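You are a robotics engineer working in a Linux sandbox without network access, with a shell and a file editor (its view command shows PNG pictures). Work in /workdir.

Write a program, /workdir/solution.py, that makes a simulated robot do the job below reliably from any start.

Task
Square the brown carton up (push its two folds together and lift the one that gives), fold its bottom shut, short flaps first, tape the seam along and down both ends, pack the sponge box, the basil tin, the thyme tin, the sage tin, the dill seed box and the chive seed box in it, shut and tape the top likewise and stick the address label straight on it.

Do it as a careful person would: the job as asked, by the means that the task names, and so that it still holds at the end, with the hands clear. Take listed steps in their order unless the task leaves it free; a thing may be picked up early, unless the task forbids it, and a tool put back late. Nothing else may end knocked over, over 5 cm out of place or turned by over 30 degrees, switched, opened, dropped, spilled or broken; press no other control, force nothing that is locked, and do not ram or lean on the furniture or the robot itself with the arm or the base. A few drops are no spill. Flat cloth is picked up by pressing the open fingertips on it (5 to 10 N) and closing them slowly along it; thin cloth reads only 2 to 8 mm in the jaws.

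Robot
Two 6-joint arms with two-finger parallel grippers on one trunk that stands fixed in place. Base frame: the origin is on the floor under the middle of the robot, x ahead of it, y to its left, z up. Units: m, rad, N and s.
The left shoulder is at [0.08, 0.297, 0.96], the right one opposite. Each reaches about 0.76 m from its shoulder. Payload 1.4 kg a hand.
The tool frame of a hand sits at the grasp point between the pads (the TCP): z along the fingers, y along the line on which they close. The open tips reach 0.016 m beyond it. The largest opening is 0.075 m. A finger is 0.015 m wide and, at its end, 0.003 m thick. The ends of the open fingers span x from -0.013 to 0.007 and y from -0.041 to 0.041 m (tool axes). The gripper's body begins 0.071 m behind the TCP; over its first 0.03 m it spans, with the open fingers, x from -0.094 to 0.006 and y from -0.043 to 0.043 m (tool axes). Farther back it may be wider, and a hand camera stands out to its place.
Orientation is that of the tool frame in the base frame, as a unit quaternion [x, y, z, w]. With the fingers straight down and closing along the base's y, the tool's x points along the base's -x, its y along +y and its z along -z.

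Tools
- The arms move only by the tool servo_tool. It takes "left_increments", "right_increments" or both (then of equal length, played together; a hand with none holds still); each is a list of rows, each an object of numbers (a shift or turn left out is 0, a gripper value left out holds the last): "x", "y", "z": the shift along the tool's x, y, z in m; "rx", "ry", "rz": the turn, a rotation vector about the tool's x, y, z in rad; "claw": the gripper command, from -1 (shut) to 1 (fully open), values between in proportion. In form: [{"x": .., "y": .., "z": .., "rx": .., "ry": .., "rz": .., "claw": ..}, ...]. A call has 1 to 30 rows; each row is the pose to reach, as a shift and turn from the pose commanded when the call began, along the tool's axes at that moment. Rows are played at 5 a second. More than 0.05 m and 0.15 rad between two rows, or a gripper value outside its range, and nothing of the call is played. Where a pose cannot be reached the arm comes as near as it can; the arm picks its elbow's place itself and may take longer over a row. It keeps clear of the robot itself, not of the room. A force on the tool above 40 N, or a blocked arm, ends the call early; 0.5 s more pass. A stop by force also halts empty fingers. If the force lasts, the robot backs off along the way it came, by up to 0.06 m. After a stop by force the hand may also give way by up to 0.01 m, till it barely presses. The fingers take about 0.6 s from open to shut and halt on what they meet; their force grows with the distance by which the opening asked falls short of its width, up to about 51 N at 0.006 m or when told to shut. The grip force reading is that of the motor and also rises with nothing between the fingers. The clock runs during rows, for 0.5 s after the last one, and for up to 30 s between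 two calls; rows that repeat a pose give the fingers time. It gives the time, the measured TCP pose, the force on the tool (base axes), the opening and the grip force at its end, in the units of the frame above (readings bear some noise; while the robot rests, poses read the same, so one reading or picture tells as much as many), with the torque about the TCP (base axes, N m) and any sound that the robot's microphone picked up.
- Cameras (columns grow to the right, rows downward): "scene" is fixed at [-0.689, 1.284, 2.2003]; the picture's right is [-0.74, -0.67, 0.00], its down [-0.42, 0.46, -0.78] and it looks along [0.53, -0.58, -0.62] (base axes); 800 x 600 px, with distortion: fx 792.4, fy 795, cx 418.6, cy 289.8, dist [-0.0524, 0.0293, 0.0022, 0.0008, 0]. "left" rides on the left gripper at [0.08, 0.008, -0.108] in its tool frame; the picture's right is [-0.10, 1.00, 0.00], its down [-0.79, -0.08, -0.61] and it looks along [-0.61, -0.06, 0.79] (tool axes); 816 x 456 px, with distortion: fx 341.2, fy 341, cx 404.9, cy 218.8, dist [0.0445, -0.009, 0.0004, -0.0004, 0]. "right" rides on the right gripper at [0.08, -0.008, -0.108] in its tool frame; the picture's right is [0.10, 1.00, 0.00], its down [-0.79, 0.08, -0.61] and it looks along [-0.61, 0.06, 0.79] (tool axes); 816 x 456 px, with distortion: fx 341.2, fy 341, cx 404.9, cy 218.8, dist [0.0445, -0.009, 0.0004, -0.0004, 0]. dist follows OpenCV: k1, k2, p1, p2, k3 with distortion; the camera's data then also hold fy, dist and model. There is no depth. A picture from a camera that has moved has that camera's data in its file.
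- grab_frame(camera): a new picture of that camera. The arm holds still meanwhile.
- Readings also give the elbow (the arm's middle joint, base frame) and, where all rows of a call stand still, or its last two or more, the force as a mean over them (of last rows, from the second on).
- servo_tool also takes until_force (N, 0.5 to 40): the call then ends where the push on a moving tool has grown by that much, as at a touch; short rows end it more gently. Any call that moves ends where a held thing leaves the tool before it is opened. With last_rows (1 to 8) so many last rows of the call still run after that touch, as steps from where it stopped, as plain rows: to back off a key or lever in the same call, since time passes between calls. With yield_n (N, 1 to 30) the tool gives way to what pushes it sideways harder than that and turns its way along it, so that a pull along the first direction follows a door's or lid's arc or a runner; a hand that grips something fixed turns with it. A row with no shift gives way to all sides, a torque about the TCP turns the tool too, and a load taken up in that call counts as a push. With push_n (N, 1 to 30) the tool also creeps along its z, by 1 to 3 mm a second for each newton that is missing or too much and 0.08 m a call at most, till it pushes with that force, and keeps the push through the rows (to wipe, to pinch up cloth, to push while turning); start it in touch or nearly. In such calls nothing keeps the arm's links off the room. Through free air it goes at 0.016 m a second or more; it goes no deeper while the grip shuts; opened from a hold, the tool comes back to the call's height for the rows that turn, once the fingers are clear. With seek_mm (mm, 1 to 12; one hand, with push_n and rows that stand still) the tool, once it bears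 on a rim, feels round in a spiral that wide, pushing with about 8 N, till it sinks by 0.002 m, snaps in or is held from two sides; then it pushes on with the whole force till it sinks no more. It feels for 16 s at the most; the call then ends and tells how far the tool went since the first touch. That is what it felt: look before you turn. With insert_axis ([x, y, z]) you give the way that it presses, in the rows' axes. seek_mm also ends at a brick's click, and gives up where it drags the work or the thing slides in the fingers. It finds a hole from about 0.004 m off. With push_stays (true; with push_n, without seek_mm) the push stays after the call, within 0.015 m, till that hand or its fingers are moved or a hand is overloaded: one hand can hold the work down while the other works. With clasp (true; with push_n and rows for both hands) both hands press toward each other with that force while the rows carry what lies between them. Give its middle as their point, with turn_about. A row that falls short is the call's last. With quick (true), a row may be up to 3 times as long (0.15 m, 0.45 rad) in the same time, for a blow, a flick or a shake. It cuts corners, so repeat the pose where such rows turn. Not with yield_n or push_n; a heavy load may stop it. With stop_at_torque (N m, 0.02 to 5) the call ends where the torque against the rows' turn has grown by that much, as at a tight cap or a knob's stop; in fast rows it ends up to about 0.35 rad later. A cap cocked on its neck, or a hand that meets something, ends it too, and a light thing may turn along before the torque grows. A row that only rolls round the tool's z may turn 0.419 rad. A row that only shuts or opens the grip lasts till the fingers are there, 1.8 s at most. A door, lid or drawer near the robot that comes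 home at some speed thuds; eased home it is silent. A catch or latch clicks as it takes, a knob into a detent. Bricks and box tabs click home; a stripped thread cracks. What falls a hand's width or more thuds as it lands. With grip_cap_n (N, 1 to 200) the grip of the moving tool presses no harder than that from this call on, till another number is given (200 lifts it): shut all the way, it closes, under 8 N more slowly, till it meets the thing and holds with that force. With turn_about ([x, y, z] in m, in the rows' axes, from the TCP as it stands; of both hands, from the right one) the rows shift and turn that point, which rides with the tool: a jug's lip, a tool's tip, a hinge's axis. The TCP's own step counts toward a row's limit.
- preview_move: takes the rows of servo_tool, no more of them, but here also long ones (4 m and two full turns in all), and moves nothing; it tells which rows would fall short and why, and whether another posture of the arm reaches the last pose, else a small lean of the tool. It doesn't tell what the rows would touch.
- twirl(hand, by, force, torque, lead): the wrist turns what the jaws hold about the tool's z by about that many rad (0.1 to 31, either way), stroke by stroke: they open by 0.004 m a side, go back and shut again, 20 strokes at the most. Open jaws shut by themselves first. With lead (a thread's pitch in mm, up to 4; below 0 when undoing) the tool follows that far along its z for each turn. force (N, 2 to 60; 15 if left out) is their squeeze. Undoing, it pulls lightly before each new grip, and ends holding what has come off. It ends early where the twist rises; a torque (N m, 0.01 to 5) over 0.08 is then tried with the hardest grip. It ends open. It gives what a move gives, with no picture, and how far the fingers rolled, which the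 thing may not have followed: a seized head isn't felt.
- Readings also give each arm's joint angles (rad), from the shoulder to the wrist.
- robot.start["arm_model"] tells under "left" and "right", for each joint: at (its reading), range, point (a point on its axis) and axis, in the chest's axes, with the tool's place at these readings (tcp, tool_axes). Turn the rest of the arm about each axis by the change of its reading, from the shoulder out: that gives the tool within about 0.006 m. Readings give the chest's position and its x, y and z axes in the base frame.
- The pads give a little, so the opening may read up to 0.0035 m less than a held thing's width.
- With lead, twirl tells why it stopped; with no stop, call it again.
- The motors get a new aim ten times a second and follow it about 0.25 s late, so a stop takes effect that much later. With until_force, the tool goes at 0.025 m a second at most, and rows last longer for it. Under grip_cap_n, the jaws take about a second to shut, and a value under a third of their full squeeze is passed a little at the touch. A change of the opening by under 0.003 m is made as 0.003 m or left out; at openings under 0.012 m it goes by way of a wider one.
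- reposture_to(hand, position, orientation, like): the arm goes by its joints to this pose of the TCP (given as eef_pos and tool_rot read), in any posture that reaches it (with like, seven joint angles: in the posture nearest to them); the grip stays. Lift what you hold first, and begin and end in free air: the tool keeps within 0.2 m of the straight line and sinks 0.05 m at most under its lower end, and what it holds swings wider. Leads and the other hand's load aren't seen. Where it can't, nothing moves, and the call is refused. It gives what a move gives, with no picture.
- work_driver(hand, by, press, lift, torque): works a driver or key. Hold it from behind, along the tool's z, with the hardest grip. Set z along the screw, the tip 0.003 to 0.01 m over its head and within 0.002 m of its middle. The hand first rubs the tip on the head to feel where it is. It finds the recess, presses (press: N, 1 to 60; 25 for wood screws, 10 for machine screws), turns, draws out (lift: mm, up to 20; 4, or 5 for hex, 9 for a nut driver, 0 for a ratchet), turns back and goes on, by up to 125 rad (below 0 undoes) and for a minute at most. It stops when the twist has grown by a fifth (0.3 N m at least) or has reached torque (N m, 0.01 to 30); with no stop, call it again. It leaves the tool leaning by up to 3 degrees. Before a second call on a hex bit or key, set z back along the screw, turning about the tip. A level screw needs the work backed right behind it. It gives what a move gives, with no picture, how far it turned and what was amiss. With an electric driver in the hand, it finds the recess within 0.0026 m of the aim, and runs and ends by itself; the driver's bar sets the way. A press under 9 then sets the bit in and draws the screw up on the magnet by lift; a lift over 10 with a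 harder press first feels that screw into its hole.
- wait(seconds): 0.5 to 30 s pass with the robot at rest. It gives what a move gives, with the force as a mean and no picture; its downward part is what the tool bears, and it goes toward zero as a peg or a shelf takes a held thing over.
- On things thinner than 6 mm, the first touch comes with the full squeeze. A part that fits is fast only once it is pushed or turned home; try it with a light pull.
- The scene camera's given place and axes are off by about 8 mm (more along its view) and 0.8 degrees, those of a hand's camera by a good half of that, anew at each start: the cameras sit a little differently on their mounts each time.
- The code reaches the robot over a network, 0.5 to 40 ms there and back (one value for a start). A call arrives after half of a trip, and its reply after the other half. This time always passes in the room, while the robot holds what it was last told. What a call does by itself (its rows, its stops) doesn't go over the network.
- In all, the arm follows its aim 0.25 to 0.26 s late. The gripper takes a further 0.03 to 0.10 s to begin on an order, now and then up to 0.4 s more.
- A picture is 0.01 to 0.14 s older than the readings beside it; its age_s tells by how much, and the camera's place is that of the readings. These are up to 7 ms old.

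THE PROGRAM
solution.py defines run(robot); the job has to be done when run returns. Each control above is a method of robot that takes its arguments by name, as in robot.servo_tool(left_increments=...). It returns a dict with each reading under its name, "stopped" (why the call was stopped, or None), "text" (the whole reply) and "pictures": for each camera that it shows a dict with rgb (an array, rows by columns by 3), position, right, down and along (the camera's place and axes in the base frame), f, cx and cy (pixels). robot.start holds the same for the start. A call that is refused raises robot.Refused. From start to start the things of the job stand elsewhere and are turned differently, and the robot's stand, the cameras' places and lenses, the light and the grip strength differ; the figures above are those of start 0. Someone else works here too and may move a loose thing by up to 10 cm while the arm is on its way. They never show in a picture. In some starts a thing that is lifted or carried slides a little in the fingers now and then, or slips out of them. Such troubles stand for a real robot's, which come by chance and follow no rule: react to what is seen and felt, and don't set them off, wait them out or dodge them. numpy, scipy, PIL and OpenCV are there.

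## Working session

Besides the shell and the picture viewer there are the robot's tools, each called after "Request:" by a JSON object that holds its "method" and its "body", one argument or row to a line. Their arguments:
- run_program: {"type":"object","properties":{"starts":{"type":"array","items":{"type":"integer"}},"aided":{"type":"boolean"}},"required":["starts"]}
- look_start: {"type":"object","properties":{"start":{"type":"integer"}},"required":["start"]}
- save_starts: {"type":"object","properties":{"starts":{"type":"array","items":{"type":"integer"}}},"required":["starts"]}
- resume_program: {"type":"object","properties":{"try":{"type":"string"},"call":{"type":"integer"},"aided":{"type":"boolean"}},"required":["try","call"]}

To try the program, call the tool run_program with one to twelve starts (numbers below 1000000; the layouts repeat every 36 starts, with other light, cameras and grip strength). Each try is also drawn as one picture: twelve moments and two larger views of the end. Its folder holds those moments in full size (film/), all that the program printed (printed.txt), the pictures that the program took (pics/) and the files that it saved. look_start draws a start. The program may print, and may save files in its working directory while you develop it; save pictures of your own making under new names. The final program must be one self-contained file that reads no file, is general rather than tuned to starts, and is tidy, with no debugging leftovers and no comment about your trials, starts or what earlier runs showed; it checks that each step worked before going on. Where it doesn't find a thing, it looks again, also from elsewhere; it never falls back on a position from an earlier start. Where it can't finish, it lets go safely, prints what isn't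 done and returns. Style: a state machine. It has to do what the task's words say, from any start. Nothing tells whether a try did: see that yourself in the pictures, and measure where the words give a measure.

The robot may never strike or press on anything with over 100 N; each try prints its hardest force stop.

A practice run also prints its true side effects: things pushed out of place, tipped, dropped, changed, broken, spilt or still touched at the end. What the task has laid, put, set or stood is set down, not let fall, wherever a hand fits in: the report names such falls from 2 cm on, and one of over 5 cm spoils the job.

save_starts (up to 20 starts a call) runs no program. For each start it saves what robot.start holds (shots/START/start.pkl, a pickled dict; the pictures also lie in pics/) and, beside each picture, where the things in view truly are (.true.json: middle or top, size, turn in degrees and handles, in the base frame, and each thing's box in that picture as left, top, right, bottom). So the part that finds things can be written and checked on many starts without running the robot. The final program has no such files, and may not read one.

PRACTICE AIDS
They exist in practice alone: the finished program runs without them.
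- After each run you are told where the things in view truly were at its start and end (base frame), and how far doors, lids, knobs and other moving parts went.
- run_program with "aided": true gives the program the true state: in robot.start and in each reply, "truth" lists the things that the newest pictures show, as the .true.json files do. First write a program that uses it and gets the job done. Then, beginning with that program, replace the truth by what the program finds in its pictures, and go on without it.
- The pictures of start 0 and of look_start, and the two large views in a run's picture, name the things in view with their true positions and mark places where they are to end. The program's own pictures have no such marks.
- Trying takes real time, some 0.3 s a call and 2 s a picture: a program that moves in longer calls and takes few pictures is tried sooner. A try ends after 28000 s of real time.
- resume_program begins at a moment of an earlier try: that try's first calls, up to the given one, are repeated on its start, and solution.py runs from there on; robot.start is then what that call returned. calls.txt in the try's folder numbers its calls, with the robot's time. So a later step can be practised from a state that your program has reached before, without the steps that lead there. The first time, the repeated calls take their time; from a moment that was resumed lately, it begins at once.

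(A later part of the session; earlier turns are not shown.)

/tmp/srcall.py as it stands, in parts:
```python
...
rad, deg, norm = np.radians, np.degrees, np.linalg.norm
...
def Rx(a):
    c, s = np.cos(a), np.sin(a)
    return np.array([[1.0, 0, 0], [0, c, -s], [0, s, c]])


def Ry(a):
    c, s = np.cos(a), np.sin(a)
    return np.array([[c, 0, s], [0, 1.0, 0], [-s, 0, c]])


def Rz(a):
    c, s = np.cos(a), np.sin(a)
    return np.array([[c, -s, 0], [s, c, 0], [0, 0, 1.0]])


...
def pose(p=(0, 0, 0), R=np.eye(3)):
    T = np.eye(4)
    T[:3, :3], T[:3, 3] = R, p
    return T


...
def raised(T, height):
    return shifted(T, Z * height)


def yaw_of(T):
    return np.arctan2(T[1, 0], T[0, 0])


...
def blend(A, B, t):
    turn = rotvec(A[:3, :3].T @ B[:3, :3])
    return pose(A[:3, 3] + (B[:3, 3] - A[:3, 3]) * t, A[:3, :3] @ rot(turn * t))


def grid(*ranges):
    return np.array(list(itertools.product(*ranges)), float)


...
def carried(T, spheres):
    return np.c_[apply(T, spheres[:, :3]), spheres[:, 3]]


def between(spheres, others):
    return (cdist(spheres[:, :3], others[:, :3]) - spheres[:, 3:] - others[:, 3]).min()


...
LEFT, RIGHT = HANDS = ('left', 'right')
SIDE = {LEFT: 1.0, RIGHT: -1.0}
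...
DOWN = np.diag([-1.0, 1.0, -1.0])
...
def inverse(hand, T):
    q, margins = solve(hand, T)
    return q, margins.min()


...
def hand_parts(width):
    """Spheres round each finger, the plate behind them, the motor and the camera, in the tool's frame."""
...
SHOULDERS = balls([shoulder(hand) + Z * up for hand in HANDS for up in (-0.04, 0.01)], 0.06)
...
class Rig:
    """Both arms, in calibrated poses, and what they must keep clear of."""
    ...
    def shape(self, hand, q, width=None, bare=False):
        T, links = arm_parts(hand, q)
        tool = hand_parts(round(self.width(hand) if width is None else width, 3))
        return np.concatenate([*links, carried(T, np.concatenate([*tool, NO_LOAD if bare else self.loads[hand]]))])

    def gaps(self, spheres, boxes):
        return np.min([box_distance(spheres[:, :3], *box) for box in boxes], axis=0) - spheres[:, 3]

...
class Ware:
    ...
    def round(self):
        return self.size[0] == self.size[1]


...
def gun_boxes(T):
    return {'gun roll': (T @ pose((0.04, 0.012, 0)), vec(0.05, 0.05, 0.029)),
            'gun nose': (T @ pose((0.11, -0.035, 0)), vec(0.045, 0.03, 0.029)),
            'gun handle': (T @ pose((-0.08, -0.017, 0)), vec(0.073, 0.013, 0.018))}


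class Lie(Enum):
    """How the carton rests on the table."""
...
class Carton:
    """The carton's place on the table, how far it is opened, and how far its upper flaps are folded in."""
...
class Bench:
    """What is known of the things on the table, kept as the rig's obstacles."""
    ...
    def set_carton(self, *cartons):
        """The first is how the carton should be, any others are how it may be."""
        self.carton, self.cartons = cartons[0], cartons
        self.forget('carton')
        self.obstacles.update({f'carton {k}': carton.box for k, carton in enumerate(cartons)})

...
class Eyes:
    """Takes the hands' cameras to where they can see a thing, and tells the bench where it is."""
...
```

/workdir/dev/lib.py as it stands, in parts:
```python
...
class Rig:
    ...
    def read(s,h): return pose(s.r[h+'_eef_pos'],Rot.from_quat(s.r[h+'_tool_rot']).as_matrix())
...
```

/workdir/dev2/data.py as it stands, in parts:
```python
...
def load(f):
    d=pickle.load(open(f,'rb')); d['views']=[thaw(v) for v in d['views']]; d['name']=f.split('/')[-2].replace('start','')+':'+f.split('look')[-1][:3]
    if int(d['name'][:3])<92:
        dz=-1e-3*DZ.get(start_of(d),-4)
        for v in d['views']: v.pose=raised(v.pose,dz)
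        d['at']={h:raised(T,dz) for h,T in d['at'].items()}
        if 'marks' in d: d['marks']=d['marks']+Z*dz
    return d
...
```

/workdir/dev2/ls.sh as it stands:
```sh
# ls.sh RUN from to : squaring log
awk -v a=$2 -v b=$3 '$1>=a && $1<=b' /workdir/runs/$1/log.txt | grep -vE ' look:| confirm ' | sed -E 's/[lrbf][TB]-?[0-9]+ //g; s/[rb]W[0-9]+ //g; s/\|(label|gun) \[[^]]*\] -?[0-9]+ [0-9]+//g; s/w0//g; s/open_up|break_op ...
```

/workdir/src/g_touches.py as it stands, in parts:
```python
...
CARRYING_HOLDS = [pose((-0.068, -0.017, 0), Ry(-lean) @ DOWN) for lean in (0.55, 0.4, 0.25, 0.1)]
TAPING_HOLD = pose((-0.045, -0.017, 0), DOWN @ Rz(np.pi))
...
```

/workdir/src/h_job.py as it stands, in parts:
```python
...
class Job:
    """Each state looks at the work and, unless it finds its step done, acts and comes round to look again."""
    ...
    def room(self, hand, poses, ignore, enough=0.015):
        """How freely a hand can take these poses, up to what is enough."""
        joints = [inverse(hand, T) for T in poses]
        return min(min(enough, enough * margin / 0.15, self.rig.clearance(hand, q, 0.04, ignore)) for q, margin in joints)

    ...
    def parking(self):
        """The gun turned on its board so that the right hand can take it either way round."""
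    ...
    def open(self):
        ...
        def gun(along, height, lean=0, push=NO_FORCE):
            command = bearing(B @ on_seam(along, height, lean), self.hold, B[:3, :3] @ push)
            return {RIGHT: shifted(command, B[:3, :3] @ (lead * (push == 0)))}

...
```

Request:
{"method": "run_program", "body": {
  "starts": [56,57,92,112,49],
  "aided": true
}}

```text
start 56: the program ran to its end; ended at 2218 s after 863 calls; force stops 0; side effects: none; picture: runs/119_start56/film.png
truly, at the start (base frame, m): brown carton middle [0.547, 0.154, 0.742], turned -106.0 degrees; sponge box middle [0.616, 0.514, 0.77], turned -81.0 degrees; brown carton inside top [0.504, 0.166, 0.818], turned -106.0 degrees; basil tin middle [0.458, 0.399, 0.765], turned -92.0 degrees; thyme tin middle [0.545, 0.408, 0.765], turned -84.0 degrees; sage tin middle [0.633, 0.418, 0.765], turned -76.0 degrees; dill seed box middle [0.445, 0.495, 0.761], turned -86.0 degrees; chive seed box middle [0.526, 0.504, 0.761], turned -84.0 degrees; address label middle [0.531, -0.331, 0.824], turned -92.0 degrees; brown carton back bottom flap middle [0.42, 0.035, 0.751], turned to 0.0 degrees (shut 90.0, open 0.0); brown carton right bottom flap middle [0.414, 0.0, 0.744], turned to -0.0 degrees (shut 90.0, open 0.0); brown carton back wall middle [0.505, 0.01, 0.751], turned to 178.0 degrees (shut 90.0, open 0.0); brown carton front bottom flap middle [0.462, 0.179, 0.742], turned to 0.0 degrees (shut 90.0, open 0.0); brown carton left bottom flap middle [0.475, 0.211, 0.748], turned to 0.0 degrees (shut 90.0, open 0.0); brown carton back top flap middle [0.591, -0.015, 0.751], turned to 0.0 degrees (shut 90.0, open 0.0); brown carton left wall middle [0.557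, 0.187, 0.748], turned to 2.0 degrees (shut 90.0, open 0.0)
truly, at the end (base frame, m): brown carton middle [0.55, 0.137, 0.792], turned -79.0 degrees; address label middle [0.444, 0.108, 0.846], turned 12.0 degrees; label feeder middle [0.558, -0.332, 0.786], turned -92.0 degrees; tape board middle [0.539, -0.263, 0.744], turned -92.0 degrees; green tape gun middle [0.541, -0.196, 0.778], turned -2.0 degrees; brown carton left wall middle [0.454, 0.229, 0.792], turned to 87.4 degrees (shut 90.0, open 0.0); goods board middle [0.54, 0.458, 0.744], turned -84.0 degrees; brown carton left top flap middle [0.463, 0.192, 0.837], turned to 93.1 degrees (shut 90.0, open 0.0); brown carton left bottom flap middle [0.463, 0.191, 0.745], turned to 89.7 degrees (shut 90.0, open 0.0); brown carton back top flap middle [0.439, 0.108, 0.843], turned to 90.1 degrees (shut 90.0, open 0.0); brown carton right wall middle [0.497, 0.009, 0.792], turned to 87.4 degrees (shut 90.0, open 0.0); brown carton back wall middle [0.401, 0.101, 0.793], turned to 92.6 degrees (shut 90.0, open 0.0); brown carton front top flap middle [0.513, 0.129, 0.843], turned to 90.3 degrees (shut 90.0, open 0.0); brown carton right top flap middle [0.489, 0.046, 0.836], turned to 95.0 degrees (shut 90.0, open 0.0)
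truly, parts that move: brown carton back bottom flap turns from 90 (shut) to 0 (open) degrees: 0 at the start, -3.4 to 90.5 on the way, 89.9 at the end; brown carton right bottom flap turns from 90 (shut) to 0 (open) degrees: -0 at the start, -0 to 158.7 on the way, 89.7 at the end; brown carton back wall turns from 90 (shut) to 0 (open) degrees: 178 at the start, 45 to 178 on the way, 92.6 at the end; brown carton front bottom flap turns from 90 (shut) to 0 (open) degrees: 0 at the start, -3.7 to 90.5 on the way, 89.9 at the end; brown carton left bottom flap turns from 90 (shut) to 0 (open) degrees: 0 at the start, -1 to 153.2 on the way, 89.7 at the end; brown carton back top flap turns from 90 (shut) to 0 (open) degrees: 0 at the start, -9.8 to 90.5 on the way, 90.1 at the end; brown carton left wall turns from 90 (shut) to 0 (open) degrees: 2 at the start, 2 to 116.2 on the way, 87.4 at the end; brown carton left top flap turns from 90 (shut) to 0 (open) degrees: 0 at the start, 0 to 154.6 on the way, 93.1 at the end
SURVEY 0; OPEN 155; SQUARE 302; STAND 365; FOLD_SHORT 425; FOLD_LONG 561; TAPE 671; CHECK_TAPE 886; TURN 936; PACK 1023; Trying to pack the goods: what was held slipped from the fingers.
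  at 1106 pack:2320 pick:2351 follow:409
FOLD_SHORT 1599; FOLD_LONG 1745; TAPE 1856; CHECK_TAPE 2046; RETURN_GUN 2095; LABEL 2121; DONE 2207; END DONE 2218 cpu 379

start 57: the program ran to its end; ended at 2083 s after 815 calls; force stops 0; side effects: none; picture: runs/119_start57/film.png
truly, at the start (base frame, m): brown carton middle [0.532, 0.138, 0.742], turned -101.0 degrees; sponge box middle [0.588, 0.338, 0.77], turned -174.0 degrees; brown carton inside top [0.488, 0.146, 0.818], turned -101.0 degrees; basil tin middle [0.482, 0.503, 0.765], turned 175.0 degrees; thyme tin middle [0.487, 0.415, 0.765], turned -177.0 degrees; sage tin middle [0.492, 0.327, 0.765], turned -169.0 degrees; dill seed box middle [0.579, 0.51, 0.761], turned -180.0 degrees; chive seed box middle [0.583, 0.428, 0.761], turned -177.0 degrees; address label middle [0.507, -0.383, 0.824], turned -84.0 degrees; brown carton back bottom flap middle [0.415, 0.008, 0.751], turned to 0.0 degrees (shut 90.0, open 0.0); brown carton right bottom flap middle [0.412, -0.027, 0.744], turned to -0.0 degrees (shut 90.0, open 0.0); brown carton front bottom flap middle [0.445, 0.155, 0.742], turned to 0.0 degrees (shut 90.0, open 0.0); brown carton back wall middle [0.502, -0.009, 0.751], turned to 178.0 degrees (shut 90.0, open 0.0); brown carton left bottom flap middle [0.455, 0.189, 0.748], turned to 0.0 degrees (shut 90.0, open 0.0); brown carton left wall middle [0.539, 0.172, 0.748], turned to 2.0 degrees (shut 90.0, open 0.0); brown carton back top flap middle [0.59, -0.027, 0.751], turned to 0.0 degrees (shut 90.0, open 0.0)
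truly, at the end (base frame, m): brown carton middle [0.547, 0.03, 0.792], turned -78.0 degrees; address label middle [0.439, 0.001, 0.846], turned 12.0 degrees; label feeder middle [0.533, -0.38, 0.786], turned -84.0 degrees; green tape gun middle [0.492, -0.249, 0.778], turned 6.0 degrees; tape board middle [0.505, -0.315, 0.744], turned -84.0 degrees; brown carton right wall middle [0.496, -0.098, 0.792], turned to 87.4 degrees (shut 90.0, open 0.0); brown carton right top flap middle [0.486, -0.061, 0.839], turned to 89.9 degrees (shut 90.0, open 0.0); goods board middle [0.537, 0.418, 0.744], turned -177.0 degrees; brown carton back top flap middle [0.436, 0.0, 0.843], turned to 90.0 degrees (shut 90.0, open 0.0); brown carton back wall middle [0.398, -0.008, 0.792], turned to 92.6 degrees (shut 90.0, open 0.0); brown carton front top flap middle [0.51, 0.022, 0.843], turned to 90.2 degrees (shut 90.0, open 0.0); brown carton left wall middle [0.449, 0.12, 0.792], turned to 87.4 degrees (shut 90.0, open 0.0); brown carton left top flap middle [0.459, 0.083, 0.838], turned to 91.5 degrees (shut 90.0, open 0.0)
truly, parts that move: brown carton back bottom flap turns from 90 (shut) to 0 (open) degrees: 0 at the start, -9.4 to 90.4 on the way, 90 at the end; brown carton right bottom flap turns from 90 (shut) to 0 (open) degrees: -0 at the start, -0 to 153.4 on the way, 89.7 at the end; brown carton front bottom flap turns from 90 (shut) to 0 (open) degrees: 0 at the start, -8 to 90.4 on the way, 90 at the end; brown carton back wall turns from 90 (shut) to 0 (open) degrees: 178 at the start, 45 to 178 on the way, 92.6 at the end; brown carton left bottom flap turns from 90 (shut) to 0 (open) degrees: 0 at the start, 0 to 152.6 on the way, 89.7 at the end; brown carton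 left wall turns from 90 (shut) to 0 (open) degrees: 2 at the start, 2 to 115.8 on the way, 87.4 at the end; brown carton back top flap turns from 90 (shut) to 0 (open) degrees: 0 at the start, -9.8 to 90.3 on the way, 90 at the end; brown carton left top flap turns from 90 (shut) to 0 (open) degrees: 0 at the start, 0 to 152.7 on the way, 91.5 at the end
SURVEY 0; OPEN 154; SQUARE 250; STAND 308; FOLD_SHORT 363; FOLD_LONG 498; TAPE 617; CHECK_TAPE 814; TURN 869; PACK 952; Trying to pack the goods: what the hand is to take has been moved.
  at 1148 pack:2316 pick:2340 come_over:1970
FOLD_SHORT 1408; FOLD_LONG 1584; TAPE 1732; CHECK_TAPE 1913; RETURN_GUN 1964; LABEL 1989; DONE 2072; END DONE 2083 cpu 342

start 92: the program ran to its end; ended at 2374 s after 925 calls; force stops 0; side effects: none; picture: runs/119_start92/film.png
truly, at the start (base frame, m): sponge box middle [0.616, 0.514, 0.77], turned -81.0 degrees; brown carton inside top [0.504, 0.166, 0.818], turned -106.0 degrees; basil tin middle [0.458, 0.399, 0.765], turned -92.0 degrees; thyme tin middle [0.545, 0.408, 0.765], turned -84.0 degrees; sage tin middle [0.633, 0.418, 0.765], turned -76.0 degrees; dill seed box middle [0.445, 0.495, 0.761], turned -86.0 degrees; chive seed box middle [0.526, 0.504, 0.761], turned -84.0 degrees; address label middle [0.531, -0.331, 0.824], turned -92.0 degrees; brown carton back bottom flap middle [0.42, 0.035, 0.751], turned to 0.0 degrees (shut 90.0, open 0.0); brown carton right bottom flap middle [0.414, 0.0, 0.744], turned to -0.0 degrees (shut 90.0, open 0.0); brown carton back wall middle [0.505, 0.01, 0.751], turned to 178.0 degrees (shut 90.0, open 0.0); brown carton front bottom flap middle [0.462, 0.179, 0.742], turned to 0.0 degrees (shut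 90.0, open 0.0); brown carton left bottom flap middle [0.475, 0.211, 0.748], turned to 0.0 degrees (shut 90.0, open 0.0); brown carton back top flap middle [0.591, -0.015, 0.751], turned to 0.0 degrees (shut 90.0, open 0.0); brown carton left wall middle [0.557, 0.187, 0.748], turned to 2.0 degrees (shut 90.0, open 0.0); green tape gun middle [0.541, -0.195, 0.778], turned -2.0 degrees
truly, at the end (base frame, m): brown carton middle [0.549, 0.136, 0.792], turned -80.0 degrees; address label middle [0.437, 0.113, 0.846], turned 10.0 degrees; label feeder middle [0.558, -0.332, 0.786], turned -92.0 degrees; tape board middle [0.54, -0.263, 0.744], turned -92.0 degrees; green tape gun middle [0.54, -0.196, 0.778], turned -3.0 degrees; brown carton left wall middle [0.454, 0.229, 0.792], turned to 87.4 degrees (shut 90.0, open 0.0); goods board middle [0.54, 0.458, 0.744], turned -84.0 degrees; brown carton left top flap middle [0.462, 0.192, 0.837], turned to 92.6 degrees (shut 90.0, open 0.0); brown carton left bottom flap middle [0.462, 0.192, 0.745], turned to 89.7 degrees (shut 90.0, open 0.0); brown carton back top flap middle [0.436, 0.109, 0.843], turned to 90.0 degrees (shut 90.0, open 0.0); brown carton right wall middle [0.494, 0.009, 0.792], turned to 87.4 degrees (shut 90.0, open 0.0); brown carton back wall middle [0.399, 0.102, 0.793], turned to 92.6 degrees (shut 90.0, open 0.0); brown carton front top flap middle [0.511, 0.129, 0.843], turned to 90.3 degrees (shut 90.0, open 0.0); brown carton right top flap middle [0.485, 0.046, 0.839], turned to 90.4 degrees (shut 90.0, open 0.0)
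truly, parts that move: brown carton back bottom flap turns from 90 (shut) to 0 (open) degrees: 0 at the start, -3.5 to 90.4 on the way, 90 at the end; brown carton right bottom flap turns from 90 (shut) to 0 (open) degrees: -0 at the start, -0 to 157.3 on the way, 89.7 at the end; brown carton back wall turns from 90 (shut) to 0 (open) degrees: 178 at the start, 45 to 178 on the way, 92.6 at the end; brown carton front bottom flap turns from 90 (shut) to 0 (open) degrees: 0 at the start, -3.6 to 90.4 on the way, 90 at the end; brown carton left bottom flap turns from 90 (shut) to 0 (open) degrees: 0 at the start, -1 to 151.2 on the way, 89.7 at the end; brown carton back top flap turns from 90 (shut) to 0 (open) degrees: 0 at the start, -9.2 to 90.4 on the way, 90 at the end; brown carton left wall turns from 90 (shut) to 0 (open) degrees: 2 at the start, 2 to 116.6 on the way, 87.4 at the end; brown carton left top flap turns from 90 (shut) to 0 (open) degrees: 0 at the start, 0 to 154.2 on the way, 92.6 at the end
SURVEY 0; OPEN 154; SQUARE 301; STAND 364; FOLD_SHORT 424; FOLD_LONG 557; TAPE 798; CHECK_TAPE 1013; TURN 1064; PACK 1153; Trying to pack the goods: what the hand is to take has been moved.
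  at 1327 pack:2316 pick:2340 come_over:1970
Trying to pack the goods: the carton seems to have been moved.
  at 1380 pack:2317 stow:2396 confirm_carton:1412
FOLD_SHORT 1761; FOLD_LONG 1907; TAPE 2017; CHECK_TAPE 2204; RETURN_GUN 2251; LABEL 2277; DONE 2363; END DONE 2374 cpu 394

start 112: the program ran to its end; ended at 953 s after 390 calls; force stops 8, the hardest at 46 N; side effects: none; picture: runs/119_start112/film.png
truly, at the start (base frame, m): brown carton middle [0.435, 0.112, 0.742], turned -74.0 degrees; sponge box middle [0.45, 0.359, 0.77], turned 88.0 degrees; brown carton inside top [0.392, 0.1, 0.818], turned -74.0 degrees; basil tin middle [0.626, 0.444, 0.765], turned 78.0 degrees; thyme tin middle [0.539, 0.45, 0.765], turned 86.0 degrees; sage tin middle [0.451, 0.456, 0.765], turned 94.0 degrees; dill seed box middle [0.622, 0.347, 0.761], turned 83.0 degrees; chive seed box middle [0.54, 0.353, 0.761], turned 86.0 degrees; address label middle [0.489, -0.423, 0.824], turned -78.0 degrees; brown carton front bottom flap middle [0.349, 0.088, 0.742], turned to 0.0 degrees (shut 90.0, open 0.0); brown carton left bottom flap middle [0.343, 0.123, 0.748], turned to 0.0 degrees (shut 90.0, open 0.0); brown carton back bottom flap middle [0.39, -0.056, 0.751], turned to 0.0 degrees (shut 90.0, open 0.0); brown carton left wall middle [0.425, 0.146, 0.748], turned to 2.0 degrees (shut 90.0, open 0.0); brown carton back wall middle [0.476, -0.032, 0.751], turned to 178.0 degrees (shut 90.0, open 0.0); brown carton left top flap middle [0.507, 0.169, 0.748], turned to 0.0 degrees (shut 90.0, open 0.0); brown carton front top flap middle [0.52, 0.136, 0.742], turned to 0.0 degrees (shut 90.0, open 0.0)
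truly, at the end (base frame, m): brown carton middle [0.358, -0.118, 0.866], turned -42.0 degrees; sponge box middle [0.45, 0.359, 0.77], turned 88.0 degrees; brown carton inside top [0.41, -0.061, 0.911], turned -42.0 degrees; basil tin middle [0.626, 0.444, 0.765], turned 78.0 degrees; thyme tin middle [0.539, 0.45, 0.765], turned 86.0 degrees; sage tin middle [0.451, 0.456, 0.765], turned 94.0 degrees; dill seed box middle [0.622, 0.347, 0.761], turned 83.0 degrees; chive seed box middle [0.54, 0.353, 0.761], turned 86.0 degrees; address label middle [0.489, -0.423, 0.824], turned -78.0 degrees; green tape gun middle [0.397, -0.394, 0.778], turned 72.0 degrees; brown carton front bottom flap middle [0.379, -0.095, 0.94], turned to 52.4 degrees (shut 90.0, open 0.0); brown carton right bottom flap middle [0.468, -0.111, 0.91], turned to 94.8 degrees (shut 90.0, open 0.0); brown carton right wall middle [0.495, -0.138, 0.866], turned to 87.4 degrees (shut 90.0, open 0.0); tape board middle [0.479, -0.356, 0.744], turned -78.0 degrees; label feeder middle [0.514, -0.418, 0.786], turned -78.0 degrees; brown carton front top flap middle [0.359, -0.118, 0.778], turned to 0.4 degrees (shut 90.0, open 0.0)
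truly, parts that move: brown carton front bottom flap turns from 90 (shut) to 0 (open) degrees: 0 at the start, -10.9 to 90.3 on the way, 52.4 at the end; brown carton left bottom flap turns from 90 (shut) to 0 (open) degrees: 0 at the start, 0 to 152.4 on the way, 91.5 at the end; brown carton back bottom flap turns from 90 (shut) to 0 (open) degrees: 0 at the start, -9.5 to 90.4 on the way, 52.6 at the end; brown carton left wall turns from 90 (shut) to 0 (open) degrees: 2 at the start, 2 to 115.5 on the way, 87.4 at the end; brown carton back wall turns from 90 (shut) to 0 (open) degrees: 178 at the start, 45 to 178 on the way, 92.6 at the end; brown carton left top flap turns from 90 (shut) to 0 (open) degrees: 0 at the start, 0 to 0.7 on the way, 0.6 at the end; brown carton front top flap turns from 90 (shut) to 0 (open) degrees: 0 at the start, -0.7 to 1 on the way, 0.4 at the end; brown carton back top flap turns from 90 (shut) to 0 (open) degrees: 0 at the start, 0 to 1.4 on the way, 0.5 at the end
SURVEY 0; OPEN 159; SQUARE 287; STAND 346; FOLD_SHORT 402; FOLD_LONG 543; TAPE 670; Trying to tape the seam: what was held slipped from the fingers.
  at 757 tape:2191 travel:520
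Trying to tape the seam: a hand met something.
  at 779 tape:2187 move_gun:2178 take_gun:2148 come_over:1960 follow:409
Trying to tape the seam: a hand met something.
  at 802 tape:2187 move_gun:2178 take_gun:2148 come_over:1960 follow:409
Trying to tape the seam: a hand met something.
  at 826 tape:2187 move_gun:2178 take_gun:2149 follow:409
Trying to tape the seam: a hand met something.
  at 850 tape:2187 move_gun:2178 take_gun:2149 follow:409
Trying to tape the seam: a hand met something.
  at 873 tape:2187 move_gun:2178 take_gun:2148 come_over:1960 follow:409
Trying to tape the seam: a hand met something.
  at 897 tape:2187 move_gun:2178 take_gun:2149 follow:409
Trying to tape the seam: a hand met something.
  at 921 tape:2187 move_gun:2178 take_gun:2149 follow:409
END TAPE 953 cpu 231

start 49: the program ran to its end; ended at 2028 s after 791 calls; force stops 0; side effects: none; picture: runs/119_start49/film.png
truly, at the start (base frame, m): brown carton middle [0.397, 0.074, 0.742], turned -80.0 degrees; sponge box middle [0.458, 0.271, 0.77], turned 175.0 degrees; brown carton inside top [0.353, 0.067, 0.818], turned -80.0 degrees; basil tin middle [0.385, 0.453, 0.765], turned 164.0 degrees; thyme tin middle [0.373, 0.366, 0.765], turned 172.0 degrees; sage tin middle [0.361, 0.279, 0.765], turned -180.0 degrees; dill seed box middle [0.482, 0.442, 0.761], turned 169.0 degrees; chive seed box middle [0.47, 0.361, 0.761], turned 172.0 degrees; address label middle [0.402, -0.449, 0.824], turned -90.0 degrees; brown carton back bottom flap middle [0.334, -0.088, 0.751], turned to 0.0 degrees (shut 90.0, open 0.0); brown carton front bottom flap middle [0.309, 0.059, 0.742], turned to 0.0 degrees (shut 90.0, open 0.0); brown carton left bottom flap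 middle [0.307, 0.095, 0.748], turned to 0.0 degrees (shut 90.0, open 0.0); brown carton back wall middle [0.422, -0.074, 0.751], turned to 178.0 degrees (shut 90.0, open 0.0); brown carton left wall middle [0.391, 0.109, 0.748], turned to 2.0 degrees (shut 90.0, open 0.0); brown carton back top flap middle [0.509, -0.059, 0.751], turned to 0.0 degrees (shut 90.0, open 0.0); brown carton front top flap middle [0.484, 0.089, 0.742], turned to 0.0 degrees (shut 90.0, open 0.0)
truly, at the end (base frame, m): brown carton middle [0.537, -0.043, 0.792], turned -79.0 degrees; address label middle [0.429, -0.07, 0.845], turned 10.0 degrees; green tape gun middle [0.405, -0.312, 0.778], turned 0.0 degrees; label feeder middle [0.428, -0.449, 0.786], turned -90.0 degrees; tape board middle [0.408, -0.381, 0.744], turned -90.0 degrees; brown carton right top flap middle [0.474, -0.133, 0.839], turned to 89.9 degrees (shut 90.0, open 0.0); brown carton right wall middle [0.482, -0.17, 0.792], turned to 87.4 degrees (shut 90.0, open 0.0); goods board middle [0.423, 0.359, 0.744], turned 172.0 degrees; brown carton back top flap middle [0.425, -0.071, 0.843], turned to 90.0 degrees (shut 90.0, open 0.0); brown carton back wall middle [0.387, -0.078, 0.793], turned to 92.6 degrees (shut 90.0, open 0.0); brown carton front top flap middle [0.499, -0.05, 0.843], turned to 90.2 degrees (shut 90.0, open 0.0); brown carton left top flap middle [0.45, 0.012, 0.839], turned to 90.6 degrees (shut 90.0, open 0.0); brown carton left bottom flap middle [0.45, 0.012, 0.745], turned to 89.7 degrees (shut 90.0, open 0.0); brown carton left wall middle [0.441, 0.049, 0.792], turned to 87.4 degrees (shut 90.0, open 0.0)
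truly, parts that move: brown carton back bottom flap turns from 90 (shut) to 0 (open) degrees: 0 at the start, -9.2 to 90.3 on the way, 90 at the end; brown carton front bottom flap turns from 90 (shut) to 0 (open) degrees: 0 at the start, -7.9 to 90.4 on the way, 90 at the end; brown carton left bottom flap turns from 90 (shut) to 0 (open) degrees: 0 at the start, 0 to 152.2 on the way, 89.7 at the end; brown carton back wall turns from 90 (shut) to 0 (open) degrees: 178 at the start, 45 to 178 on the way, 92.6 at the end; brown carton left wall turns from 90 (shut) to 0 (open) degrees: 2 at the start, 2 to 115.4 on the way, 87.4 at the end; brown carton back top flap turns from 90 (shut) to 0 (open) degrees: 0 at the start, -9.5 to 90.3 on the way, 90 at the end; brown carton front top flap turns from 90 (shut) to 0 (open) degrees: 0 at the start, -9.4 to 90.3 on the way, 90.2 at the end; brown carton left top flap turns from 90 (shut) to 0 (open) degrees: 0 at the start, 0 to 151.3 on the way, 90.6 at the end
SURVEY 0; OPEN 156; SQUARE 248; STAND 310; FOLD_SHORT 364; FOLD_LONG 465; TAPE 586; CHECK_TAPE 795; TURN 848; PACK 940; FOLD_SHORT 1339; FOLD_LONG 1514; TAPE 1669; CHECK_TAPE 1860; RETURN_GUN 1908; LABEL 1934; DONE 2018; END DONE 2028 cpu 353
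```

```bash
cd /workdir && bash dev2/ls.sh 119_start112 735 852 250 | cut -c1-260
```

```text
740.7 # carton n2 share 0.46 cpu 3 BOTTOM_UP [ 0.411 -0.064] yaw 48 open 88  dz 4 vs guess [-2,-3,0] ERR [0,1,0]  87  
746.4 take_gun:2148 lW87 [0.358,-0.118,0.866] -42 90   l[277,-15,1049]F[0,-1,-1]w75 r[329,-390,832]F[2,0,1]w50
746.4 # gun n1 share 0.75 cpu 1 moved [-2,0,0] ERR [1,3,1] 
748.7 take_gun:2148 lW87 [0.358,-0.118,0.866] -42 90   l[277,-15,1049]F[-1,0,0]w75 r[329,-392,807]F[-1,0,2]w50
748.7 # gun n1 share 0.71 cpu 1 moved [0,0,0] ERR [1,3,1] 
751.4 take_gun:2149 lW87 [0.358,-0.118,0.866] -42 90   l[277,-15,1049]F[0,0,-1]w75 r[330,-393,762]F[0,0,1]w50
753.3 take_gun:2150 lW87 [0.358,-0.118,0.866] -42 90   l[277,-15,1049]F[0,0,-1]w75 r[329,-393,762]F[3,-2,0]w22
754.7 tape:2190 lW87 [0.358,-0.118,0.866] -42 90   l[277,-15,1049]F[0,0,0]w75 r[328,-394,820]F[2,0,-8]w22
756.6 tape:2191 lW87 [0.358,-0.118,0.866] -42 90   l[277,-15,1049]F[0,0,0]w75 r[416,-408,877]F[0,0,-3] STOP stopped in row 6 (right hand): the held thing left the tool; the commanded pose is now the measured one
756.6 # TROUBLE what was held slipped from the fingers
759.1 release_gun:2167 lW87 [0.358,-0.118,0.866] -42 90   l[277,-15,1049]F[0,0,0]w75 r[416,-409,876]F[0,0,-1]w50
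760.4 release_gun:2168 lW87 [0.358,-0.118,0.866] -42 90   l[277,-15,1049]F[0,0,0]w75 r[416,-408,945]F[1,0,-3]w50
760.4 # gun n1 share 0.70 cpu 1 moved [-36,3,4] ERR [2,2,1] 
768.1 # carton n2 share 0.45 cpu 2 BOTTOM_UP [ 0.411 -0.063] yaw 48 open 88  dz 2 vs guess [1,0,0] ERR [1,1,0]  87  
768.1 # STATE tape 1
777.0 take_gun:2148 lW87 [0.358,-0.118,0.866] -42 90   l[279,-18,1047]F[0,2,1]w75 r[348,-417,834]F[-13,19,-2]w50
777.0 # gun n1 share 0.69 cpu 1 moved [-3,-5,0] ERR [-1,-3,1] 
779.1 take_gun:2148 lW87 [0.358,-0.118,0.866] -42 90   l[279,-18,1047]F[0,-2,1]w75 r[330,-420,825]F[0,4,0]w50 STOP stopped in row 4 (right hand): the force on the tool passed its limit at 42 N (the readings are from after the stop); the commanded pos
779.1 # TROUBLE a hand met something
781.2 back_off:538 lW87 [0.358,-0.118,0.866] -42 90   l[279,-18,1047]F[0,-1,1]w75 r[330,-396,854]F[0,-1,-2]w50
790.7 # carton n2 share 0.46 cpu 2 BOTTOM_UP [ 0.412 -0.063] yaw 48 open 88  dz 2 vs guess [0,-1,0] ERR [1,0,0]  87  
790.7 # STATE tape 2
799.5 take_gun:2148 lW87 [0.358,-0.118,0.866] -42 90   l[279,-18,1048]F[0,-1,-1]w75 r[348,-416,835]F[-17,23,-2]w50
799.5 # gun n1 share 0.68 cpu 1 moved [0,-1,0] ERR [-1,-3,1] 
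801.6 take_gun:2148 lW87 [0.358,-0.118,0.866] -42 90   l[279,-18,1048]F[-1,-1,0]w75 r[329,-420,825]F[-3,5,0]w50 STOP stopped in row 4 (right hand): the force on the tool passed its limit at 42 N (the readings are from after the stop); the commanded p
801.6 # TROUBLE a hand met something
803.8 back_off:538 lW87 [0.358,-0.118,0.866] -42 90   l[279,-18,1048]F[0,0,-2]w75 r[329,-396,855]F[4,-2,-1]w50
813.0 # carton n2 share 0.45 cpu 2 BOTTOM_UP [ 0.411 -0.063] yaw 48 open 88  dz 2 vs guess [0,0,0] ERR [0,0,0]  87  
813.0 # STATE tape 3
821.9 take_gun:2148 lW87 [0.358,-0.118,0.866] -42 90   l[279,-18,1048]F[0,0,1]w75 r[348,-416,834]F[-15,21,-1]w50
821.9 # gun n1 share 0.68 cpu 1 moved [0,0,0] ERR [-1,-3,1] 
824.1 take_gun:2148 lW87 [0.358,-0.118,0.866] -42 90   l[279,-18,1048]F[0,0,0]w75 r[338,-427,820]F[-4,33,18]w50
824.1 # gun n1 share 0.65 cpu 1 moved [-1,1,0] ERR [-2,-2,1] 
825.7 take_gun:2149 lW87 [0.358,-0.118,0.866] -42 90   l[279,-18,1048]F[1,1,-1]w75 r[328,-423,822]F[-5,5,2]w50 STOP stopped in row 2 (right hand): the force on the tool passed its limit at 46 N (the readings are from after the stop); the commanded po
825.7 # TROUBLE a hand met something
827.9 back_off:538 lW87 [0.358,-0.118,0.866] -42 90   l[279,-18,1048]F[-1,0,-1]w75 r[327,-399,852]F[0,-1,-2]w50
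837.2 # carton n2 share 0.46 cpu 2 BOTTOM_UP [ 0.411 -0.063] yaw 48 open 88  dz 2 vs guess [0,0,0] ERR [0,0,0]  87  
837.2 # STATE tape 4
846.1 take_gun:2148 lW87 [0.358,-0.118,0.866] -42 90   l[279,-18,1048]F[0,0,-1]w75 r[347,-416,835]F[-14,22,-1]w50
846.1 # gun n1 share 0.67 cpu 1 moved [1,-1,0] ERR [-1,-3,1] 
848.3 take_gun:2148 lW87 [0.358,-0.118,0.866] -42 90   l[279,-18,1048]F[0,1,0]w75 r[337,-428,819]F[-5,32,18]w50
848.3 # gun n1 share 0.65 cpu 1 moved [0,1,0] ERR [0,-3,1] 
850.0 take_gun:2149 lW87 [0.358,-0.118,0.866] -42 90   l[279,-18,1048]F[0,1,-1]w75 r[324,-427,818]F[-1,3,-1]w50 STOP stopped in row 3 (right hand): the force on the tool passed its limit at 46 N (the readings are from after the stop); the commanded p
850.0 # TROUBLE a hand met something
```

View /workdir/runs/119_start112/film.png

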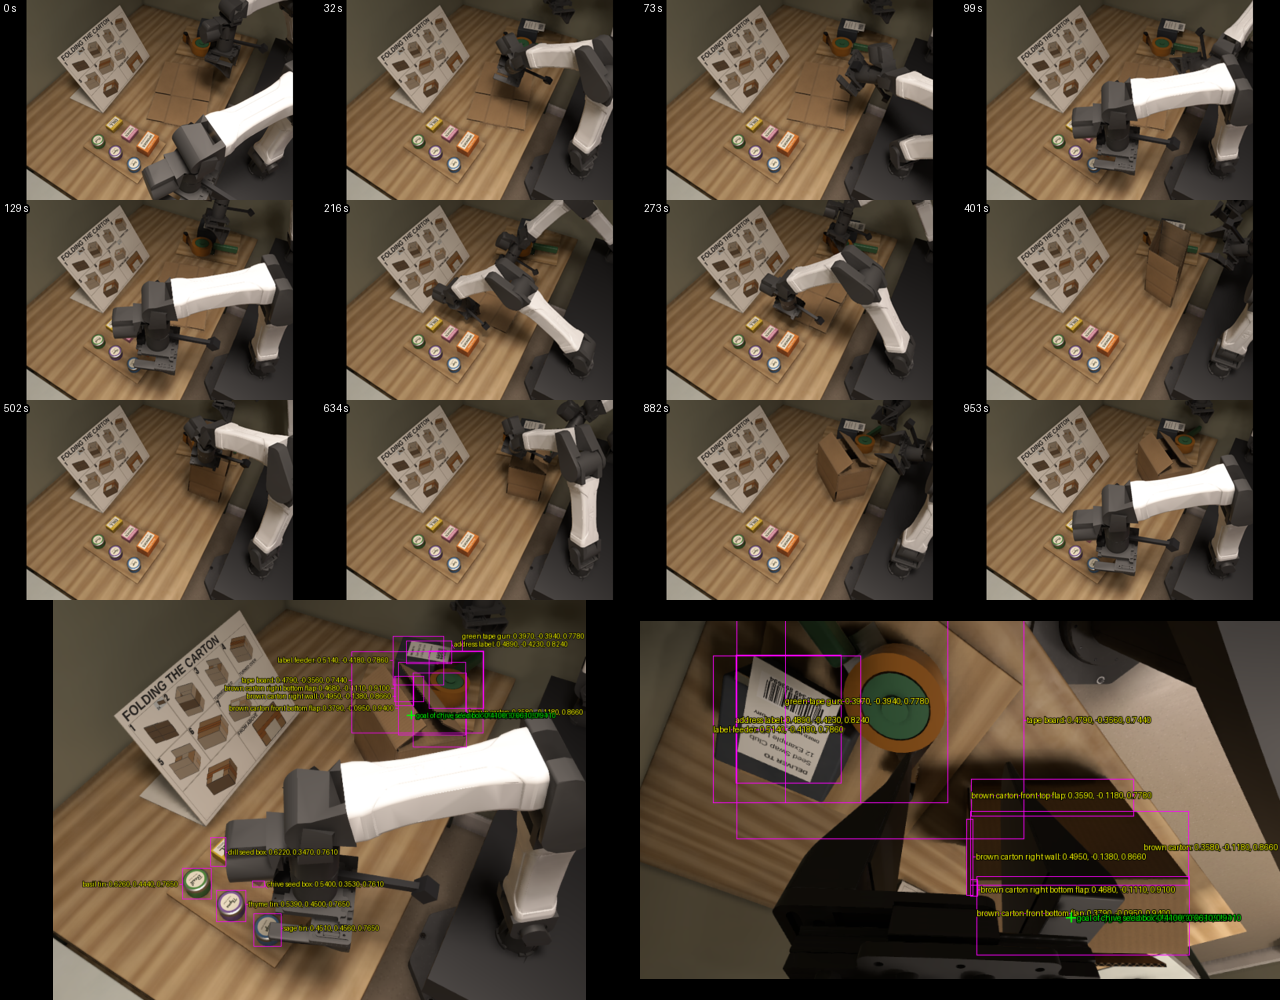

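```bash
cd /workdir && cat > /tmp/g3.py <<'E'
import sys,glob,pickle
src=''.join(open(f).read() for f in sorted(glob.glob('/workdir/src/[a-z]_*.py'))); exec(src)
np.set_printoptions(precision=3,suppress=True,linewidth=200)
class R0: start={h+k:v for h in HANDS for k,v in (('_eef_pos',[0.3,0.3*SIDE[h],1]),('_tool_rot',[0,1,0,0]),('_gripper_width',0.075))}
def state(run,i):
    ms=pickle.load(open(f'/workdir/runs/{run}/marks3.pkl','rb')); m=ms[i] if isinstance(i,int) else min(ms,key=lambda m:abs(m['clock']-i))
    g=Rig(R0); b=Bench(g); job=Job(g,b,Eyes(g,b)); g.errors=m['rig']['errors']; g.obstacles.update(m['obstacles']); b.__dict__.update(m['bench'])
    b.set_carton(*[Carton(c[0],Lie[c[1]],c[2],c[3]) for c in m['cartons']]); return g,b,job
if __name__=='__main__':
    g,b,job=state('119_start112',768.1)
    print('gun',b.gun[:3,3],deg(yaw_of(b.gun)),'park',job.parking[:3,3],deg(yaw_of(job.parking)),'wall',g.obstacles['wall'][0][1,3]+0.2)
    for hold in (TAPING_HOLD,*CARRYING_HOLDS):
      for G in (b.gun,raised(b.gun,0.07),job.parking):
        T=G@hold; q,m=inverse(RIGHT,T); sp=g.shape(RIGHT,q,0.05)
        d={n:g.gaps(sp,[bx]).min() for n,bx in g.obstacles.items() if not n.startswith(('gun','board','table'))}
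        k=(sp[:,1]-sp[:,3]).argmin()
        print(q,round(m,2),{n:round(v*1e3) for n,v in d.items() if v<0.04},'sh',round(between(sp[5:],SHOULDERS)*1e3),'ymin',k,len(sp),sp[k])
      print()
E
python3 /tmp/g3.py; ls runs/119_start112/look*gun* | tail -22 | tr '\n' ' '
```

```text
gun [ 0.396 -0.392  0.778] 72.64428397480702 park [ 0.336 -0.341  0.778] 62.64598559239271 wall -0.5575946731208019
[-0.509  0.624  1.853  0.664  1.571  1.364] 0.7 {'feeder': -12, 'wall': 6} sh 168 ymin 13 167 [ 0.446 -0.516  0.944  0.036]
[-0.509  0.486  1.755  0.901  1.571  1.364] 0.64 {'feeder': 5, 'wall': 6} sh 169 ymin 13 167 [ 0.446 -0.516  1.014  0.036]
[-0.473  0.361  2.294  0.486  1.571  1.575] 0.48 {'feeder': 38} sh 138 ymin 107 167 [ 0.339 -0.499  0.838  0.   ]

[-0.583  0.688  1.751  0.87   1.044 -1.896] 0.16 {'feeder': -5, 'wall': -58} sh 174 ymin 161 167 [ 0.368 -0.604  0.822  0.012]
[-0.583  0.557  1.655  1.098  1.044 -1.896] 0.16 {'feeder': 15, 'wall': -58} sh 175 ymin 161 167 [ 0.368 -0.604  0.892  0.012]
[-0.574  0.383  2.271  0.547  1.024 -1.684] 0.38 {'wall': 1} sh 140 ymin 161 167 [ 0.272 -0.545  0.822  0.012]

[-0.518  0.638  1.811  0.783  1.181 -1.804] 0.26 {'feeder': -9, 'wall': -50} sh 170 ymin 161 167 [ 0.371 -0.596  0.843  0.012]
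[-0.518  0.505  1.709  1.017  1.181 -1.804] 0.26 {'feeder': 14, 'wall': -50} sh 172 ymin 161 167 [ 0.371 -0.596  0.913  0.012]
[-0.485  0.349  2.289  0.506  1.171 -1.579] 0.48 {'feeder': 34, 'wall': 8} sh 138 ymin 161 167 [ 0.276 -0.538  0.843  0.012]

[-0.45   0.607  1.855  0.717  1.324 -1.722] 0.34 {'feeder': -16, 'wall': -39} sh 168 ymin 161 167 [ 0.374 -0.585  0.862  0.012]
[-0.45   0.473  1.75   0.956  1.324 -1.722] 0.34 {'feeder': 12, 'wall': -39} sh 169 ymin 161 167 [ 0.374 -0.585  0.932  0.012]
[-0.393  0.342  2.291  0.487  1.322 -1.484] 0.58 {'feeder': 26, 'wall': 18} sh 138 ymin 161 167 [ 0.281 -0.528  0.862  0.012]

[-0.38   0.597  1.883  0.669  1.471 -1.648] 0.41 {'feeder': -20, 'wall': -26} sh 167 ymin 161 167 [ 0.378 -0.572  0.88   0.012]
[-0.38   0.459  1.781  0.91   1.471 -1.648] 0.41 {'feeder': 11, 'wall': -26} sh 168 ymin 161 167 [ 0.378 -0.572  0.95   0.012]
[-0.303  0.359  2.278  0.488  1.472 -1.396] 0.66 {'feeder': 23, 'wall': 30} sh 139 ymin 161 167 [ 0.287 -0.515  0.88   0.012]

runs/119_start112/look021_gun.pkl runs/119_start112/look022_gun.pkl runs/119_start112/look023_gun.pkl runs/119_start112/look026_gun.pkl runs/119_start112/look027_gun.pkl runs/119_start112/look028_gun.pkl runs/119_start112/look030_gun.pkl runs/119_start112/look032_gun.pkl runs/119_start112/look034_gun.pkl runs/119_start112/look035_gun.pkl runs/119_start112/look037_gun.pkl runs/119_start112/look038_gun.pkl runs/119_start112/look040_gun.pkl runs/119_start112/look042_gun.pkl runs/119_start112/look043_gun.pkl runs/119_start112/look045_gun.pkl runs/119_start112/look046_gun.pkl runs/119_start112/look048_gun.pkl 
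```

```bash
cd /workdir && cat > /tmp/g4.py <<'E'
exec(open('/tmp/g3.py').read().split("if __name__")[0])
g,b,job=state('119_start112',768.1)
way=[raised(blend(b.gun,job.parking,t),h) for t in (0,0.5,1) for h in (0,0.04)]
res=[]
for x,flip,lean,tilt in grid((-0.045,-0.068,-0.09,-0.11),(0,np.pi),(-0.7,-0.55,-0.4,-0.25,-0.1,0.1,0.25,0.4,0.55),(-0.25,0,0.25)):
    hold=pose((x,-0.017,0),Rx(tilt)@Ry(-lean)@DOWN@Rz(flip))
    own=g.gaps(carried(hold,np.concatenate(hand_parts(0.05))),[bx for n,bx in gun_boxes(np.eye(4)).items() if n!='gun handle']).min()
    res.append((round(job.room(RIGHT,[G@hold for G in way],('gun','board'))*1e3),round(own*1e3),x,round(flip),lean,tilt))
res=[r for r in res if r[1]>2]
for r in sorted(res,reverse=True)[:25]: print(r)
print([r for r in sorted(res,reverse=True) if r[-1]==0][:8])
for hold in (TAPING_HOLD,*CARRYING_HOLDS): print(g.gaps(carried(hold,np.concatenate(hand_parts(0.05))),[bx for n,bx in gun_boxes(np.eye(4)).items() if n!='gun handle']).min())
E
python3 /tmp/g4.py; grep -l "slipped" runs/*/printed.txt | head -30; grep -h -B1 "TROUBLE what was held" runs/*/log.txt | grep -v TROUBLE | cut -c1-170 | grep -v '^--'; grep -h "left the tool" runs/0[6-9]*/log.txt | cut -c1-150 | head -30
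```

```text
(5, 32, np.float64(-0.068), 3, np.float64(-0.25), np.float64(-0.25))
(4, 14, np.float64(-0.09), 3, np.float64(-0.4), np.float64(-0.25))
(1, 47, np.float64(-0.068), 3, np.float64(-0.1), np.float64(-0.25))
(1, 14, np.float64(-0.068), 3, np.float64(-0.4), np.float64(-0.25))
(-1, 26, np.float64(-0.045), 3, np.float64(0.1), np.float64(-0.25))
(-2, 24, np.float64(-0.045), 3, np.float64(-0.1), np.float64(-0.25))
(-3, 21, np.float64(-0.09), 3, np.float64(-0.4), np.float64(0.0))
(-4, 48, np.float64(-0.068), 3, np.float64(-0.1), np.float64(0.0))
(-4, 17, np.float64(-0.045), 3, np.float64(-0.25), np.float64(-0.25))
(-5, 40, np.float64(-0.068), 3, np.float64(-0.25), np.float64(0.0))
(-7, 9, np.float64(-0.045), 3, np.float64(-0.4), np.float64(-0.25))
(-8, 21, np.float64(-0.068), 3, np.float64(-0.4), np.float64(0.0))
(-9, 32, np.float64(-0.09), 3, np.float64(-0.25), np.float64(-0.25))
(-9, 25, np.float64(-0.045), 3, np.float64(-0.1), np.float64(0.0))
(-11, 48, np.float64(-0.068), 3, np.float64(-0.1), np.float64(0.25))
(-12, 26, np.float64(-0.045), 3, np.float64(0.1), np.float64(0.0))
(-12, 20, np.float64(-0.045), 3, np.float64(-0.25), np.float64(0.0))
(-12, 17, np.float64(-0.09), 3, np.float64(-0.4), np.float64(0.25))
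(-13, 34, np.float64(-0.068), 3, np.float64(-0.25), np.float64(0.25))
(-14, 14, np.float64(-0.045), 3, np.float64(-0.4), np.float64(0.0))
(-15, 40, np.float64(-0.09), 3, np.float64(-0.25), np.float64(0.0))
(-15, 14, np.float64(-0.068), 3, np.float64(-0.4), np.float64(0.25))
(-15, 14, np.float64(-0.11), 3, np.float64(-0.4), np.float64(-0.25))
(-18, 26, np.float64(-0.045), 3, np.float64(-0.1), np.float64(0.25))
(-20, 48, np.float64(-0.09), 3, np.float64(-0.1), np.float64(-0.25))
[(-3, 21, np.float64(-0.09), 3, np.float64(-0.4), np.float64(0.0)), (-4, 48, np.float64(-0.068), 3, np.float64(-0.1), np.float64(0.0)), (-5, 40, np.float64(-0.068), 3, np.float64(-0.25), np.float64(0.0)), (-8, 21, np.float64(-0.068), 3, np.float64(-0.4), np.float64(0.0)), (-9, 25, np.float64(-0.045), 3, np.float64(-0.1), np.float64(0.0)), (-12, 26, np.float64(-0.045), 3, np.float64(0.1), np.float64(0.0)), (-12, 20, np.float64(-0.045), 3, np.float64(-0.25), np.float64(0.0)), (-14, 14, np.float64(-0.045), 3, np.float64(-0.4), np.float64(0.0))]
0.027999999999999997
0.026943817586319044
0.018611989345841577
0.010447913463955539
0.005271439242645143
runs/100_start6/printed.txt
runs/106_start9/printed.txt
runs/112_start11/printed.txt
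runs/112_start12/printed.txt
runs/112_start39/printed.txt
runs/112_start7/printed.txt
runs/119_start112/printed.txt
runs/119_start56/printed.txt
1204.0 pick:2254 bT1 fT-1 lB90 lT0 lW87 rT0 rW87 |carton [0.454, 0.056, 0.792] -97 90 l[464, 322, 825]F[4, 1, -1]w20 r[290, -77, 982]F[-1, -1, 0]w75 STOP stopped in row 3
1157.8 stow:2331 bT1 bW93 lB90 lT-0 lW87 |carton [0.491, 0.106, 0.793] -95 90 |gun [0.375, -0.328, 0.778] 56 0 |label [0.506, -0.429, 0.824] -84 0 l[387, 314, 826]F[-1, -
1221.0 stow:2331 lB90 lT0 lW87 |carton [0.441, 0.038, 0.792] -96 90 |gun [0.324, -0.332, 0.778] 48 0 |label [0.416, -0.467, 0.824] -103 0 l[517, 314, 827]F[-3, 1, -2]w20 
1193.6 pick:2303 lB90 lT1 lW87 |carton [0.526, 0.081, 0.792] -109 90 |gun [0.365, -0.35, 0.778] 54 0 |label [0.5, -0.455, 0.824] -86 0 l[497, 460, 823]F[-1, -2, -2]w43 r[
1824.0 move_gun:2140 bT90 lT91 lW87 rW87 |carton [0.507, 0.0, 0.792] -79 90 |gun [0.455, -0.287, 0.778] 28 0 |label [0.504, -0.415, 0.824] -91 0 l[379, 138, 928]F[-1, 0, 
756.6 tape:2191 bB53 fB52 lB92 lW87 |carton [0.358, -0.118, 0.866] -42 90 |gun [0.397, -0.394, 0.778] 72 0 |label [0.489, -0.423, 0.824] -78 0 l[277, -15, 1049]F[0, 0, 0]
1106.0 pick:2351 fB90 fT-1 lB90 lT1 lW87 |carton [0.509, 0.164, 0.792] -95 90 |gun [0.419, -0.217, 0.778] 68 0 l[611, 518, 825]F[1, -1, 1]w37 r[331, -331, 965]F[0, 0, 0]w
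779.2 move_gun:1166 bT90 bW92 fT90 lT90 lW88 rB90 rT91 rW88 |carton [0.484, 0.071, 0.792] -46 90 |gun [0.389, -0.325, 0.778] 18 0 |label [0.416, -0.46
1309.1 label:1520 bT90 bW93 fT90 lT92 lW87 |carton [0.505, 0.018, 0.792] -79 90 |gun [0.544, -0.373, 0.778] 3 0 |label [0.545, -0.509, 0.827] -87 0 l[
```

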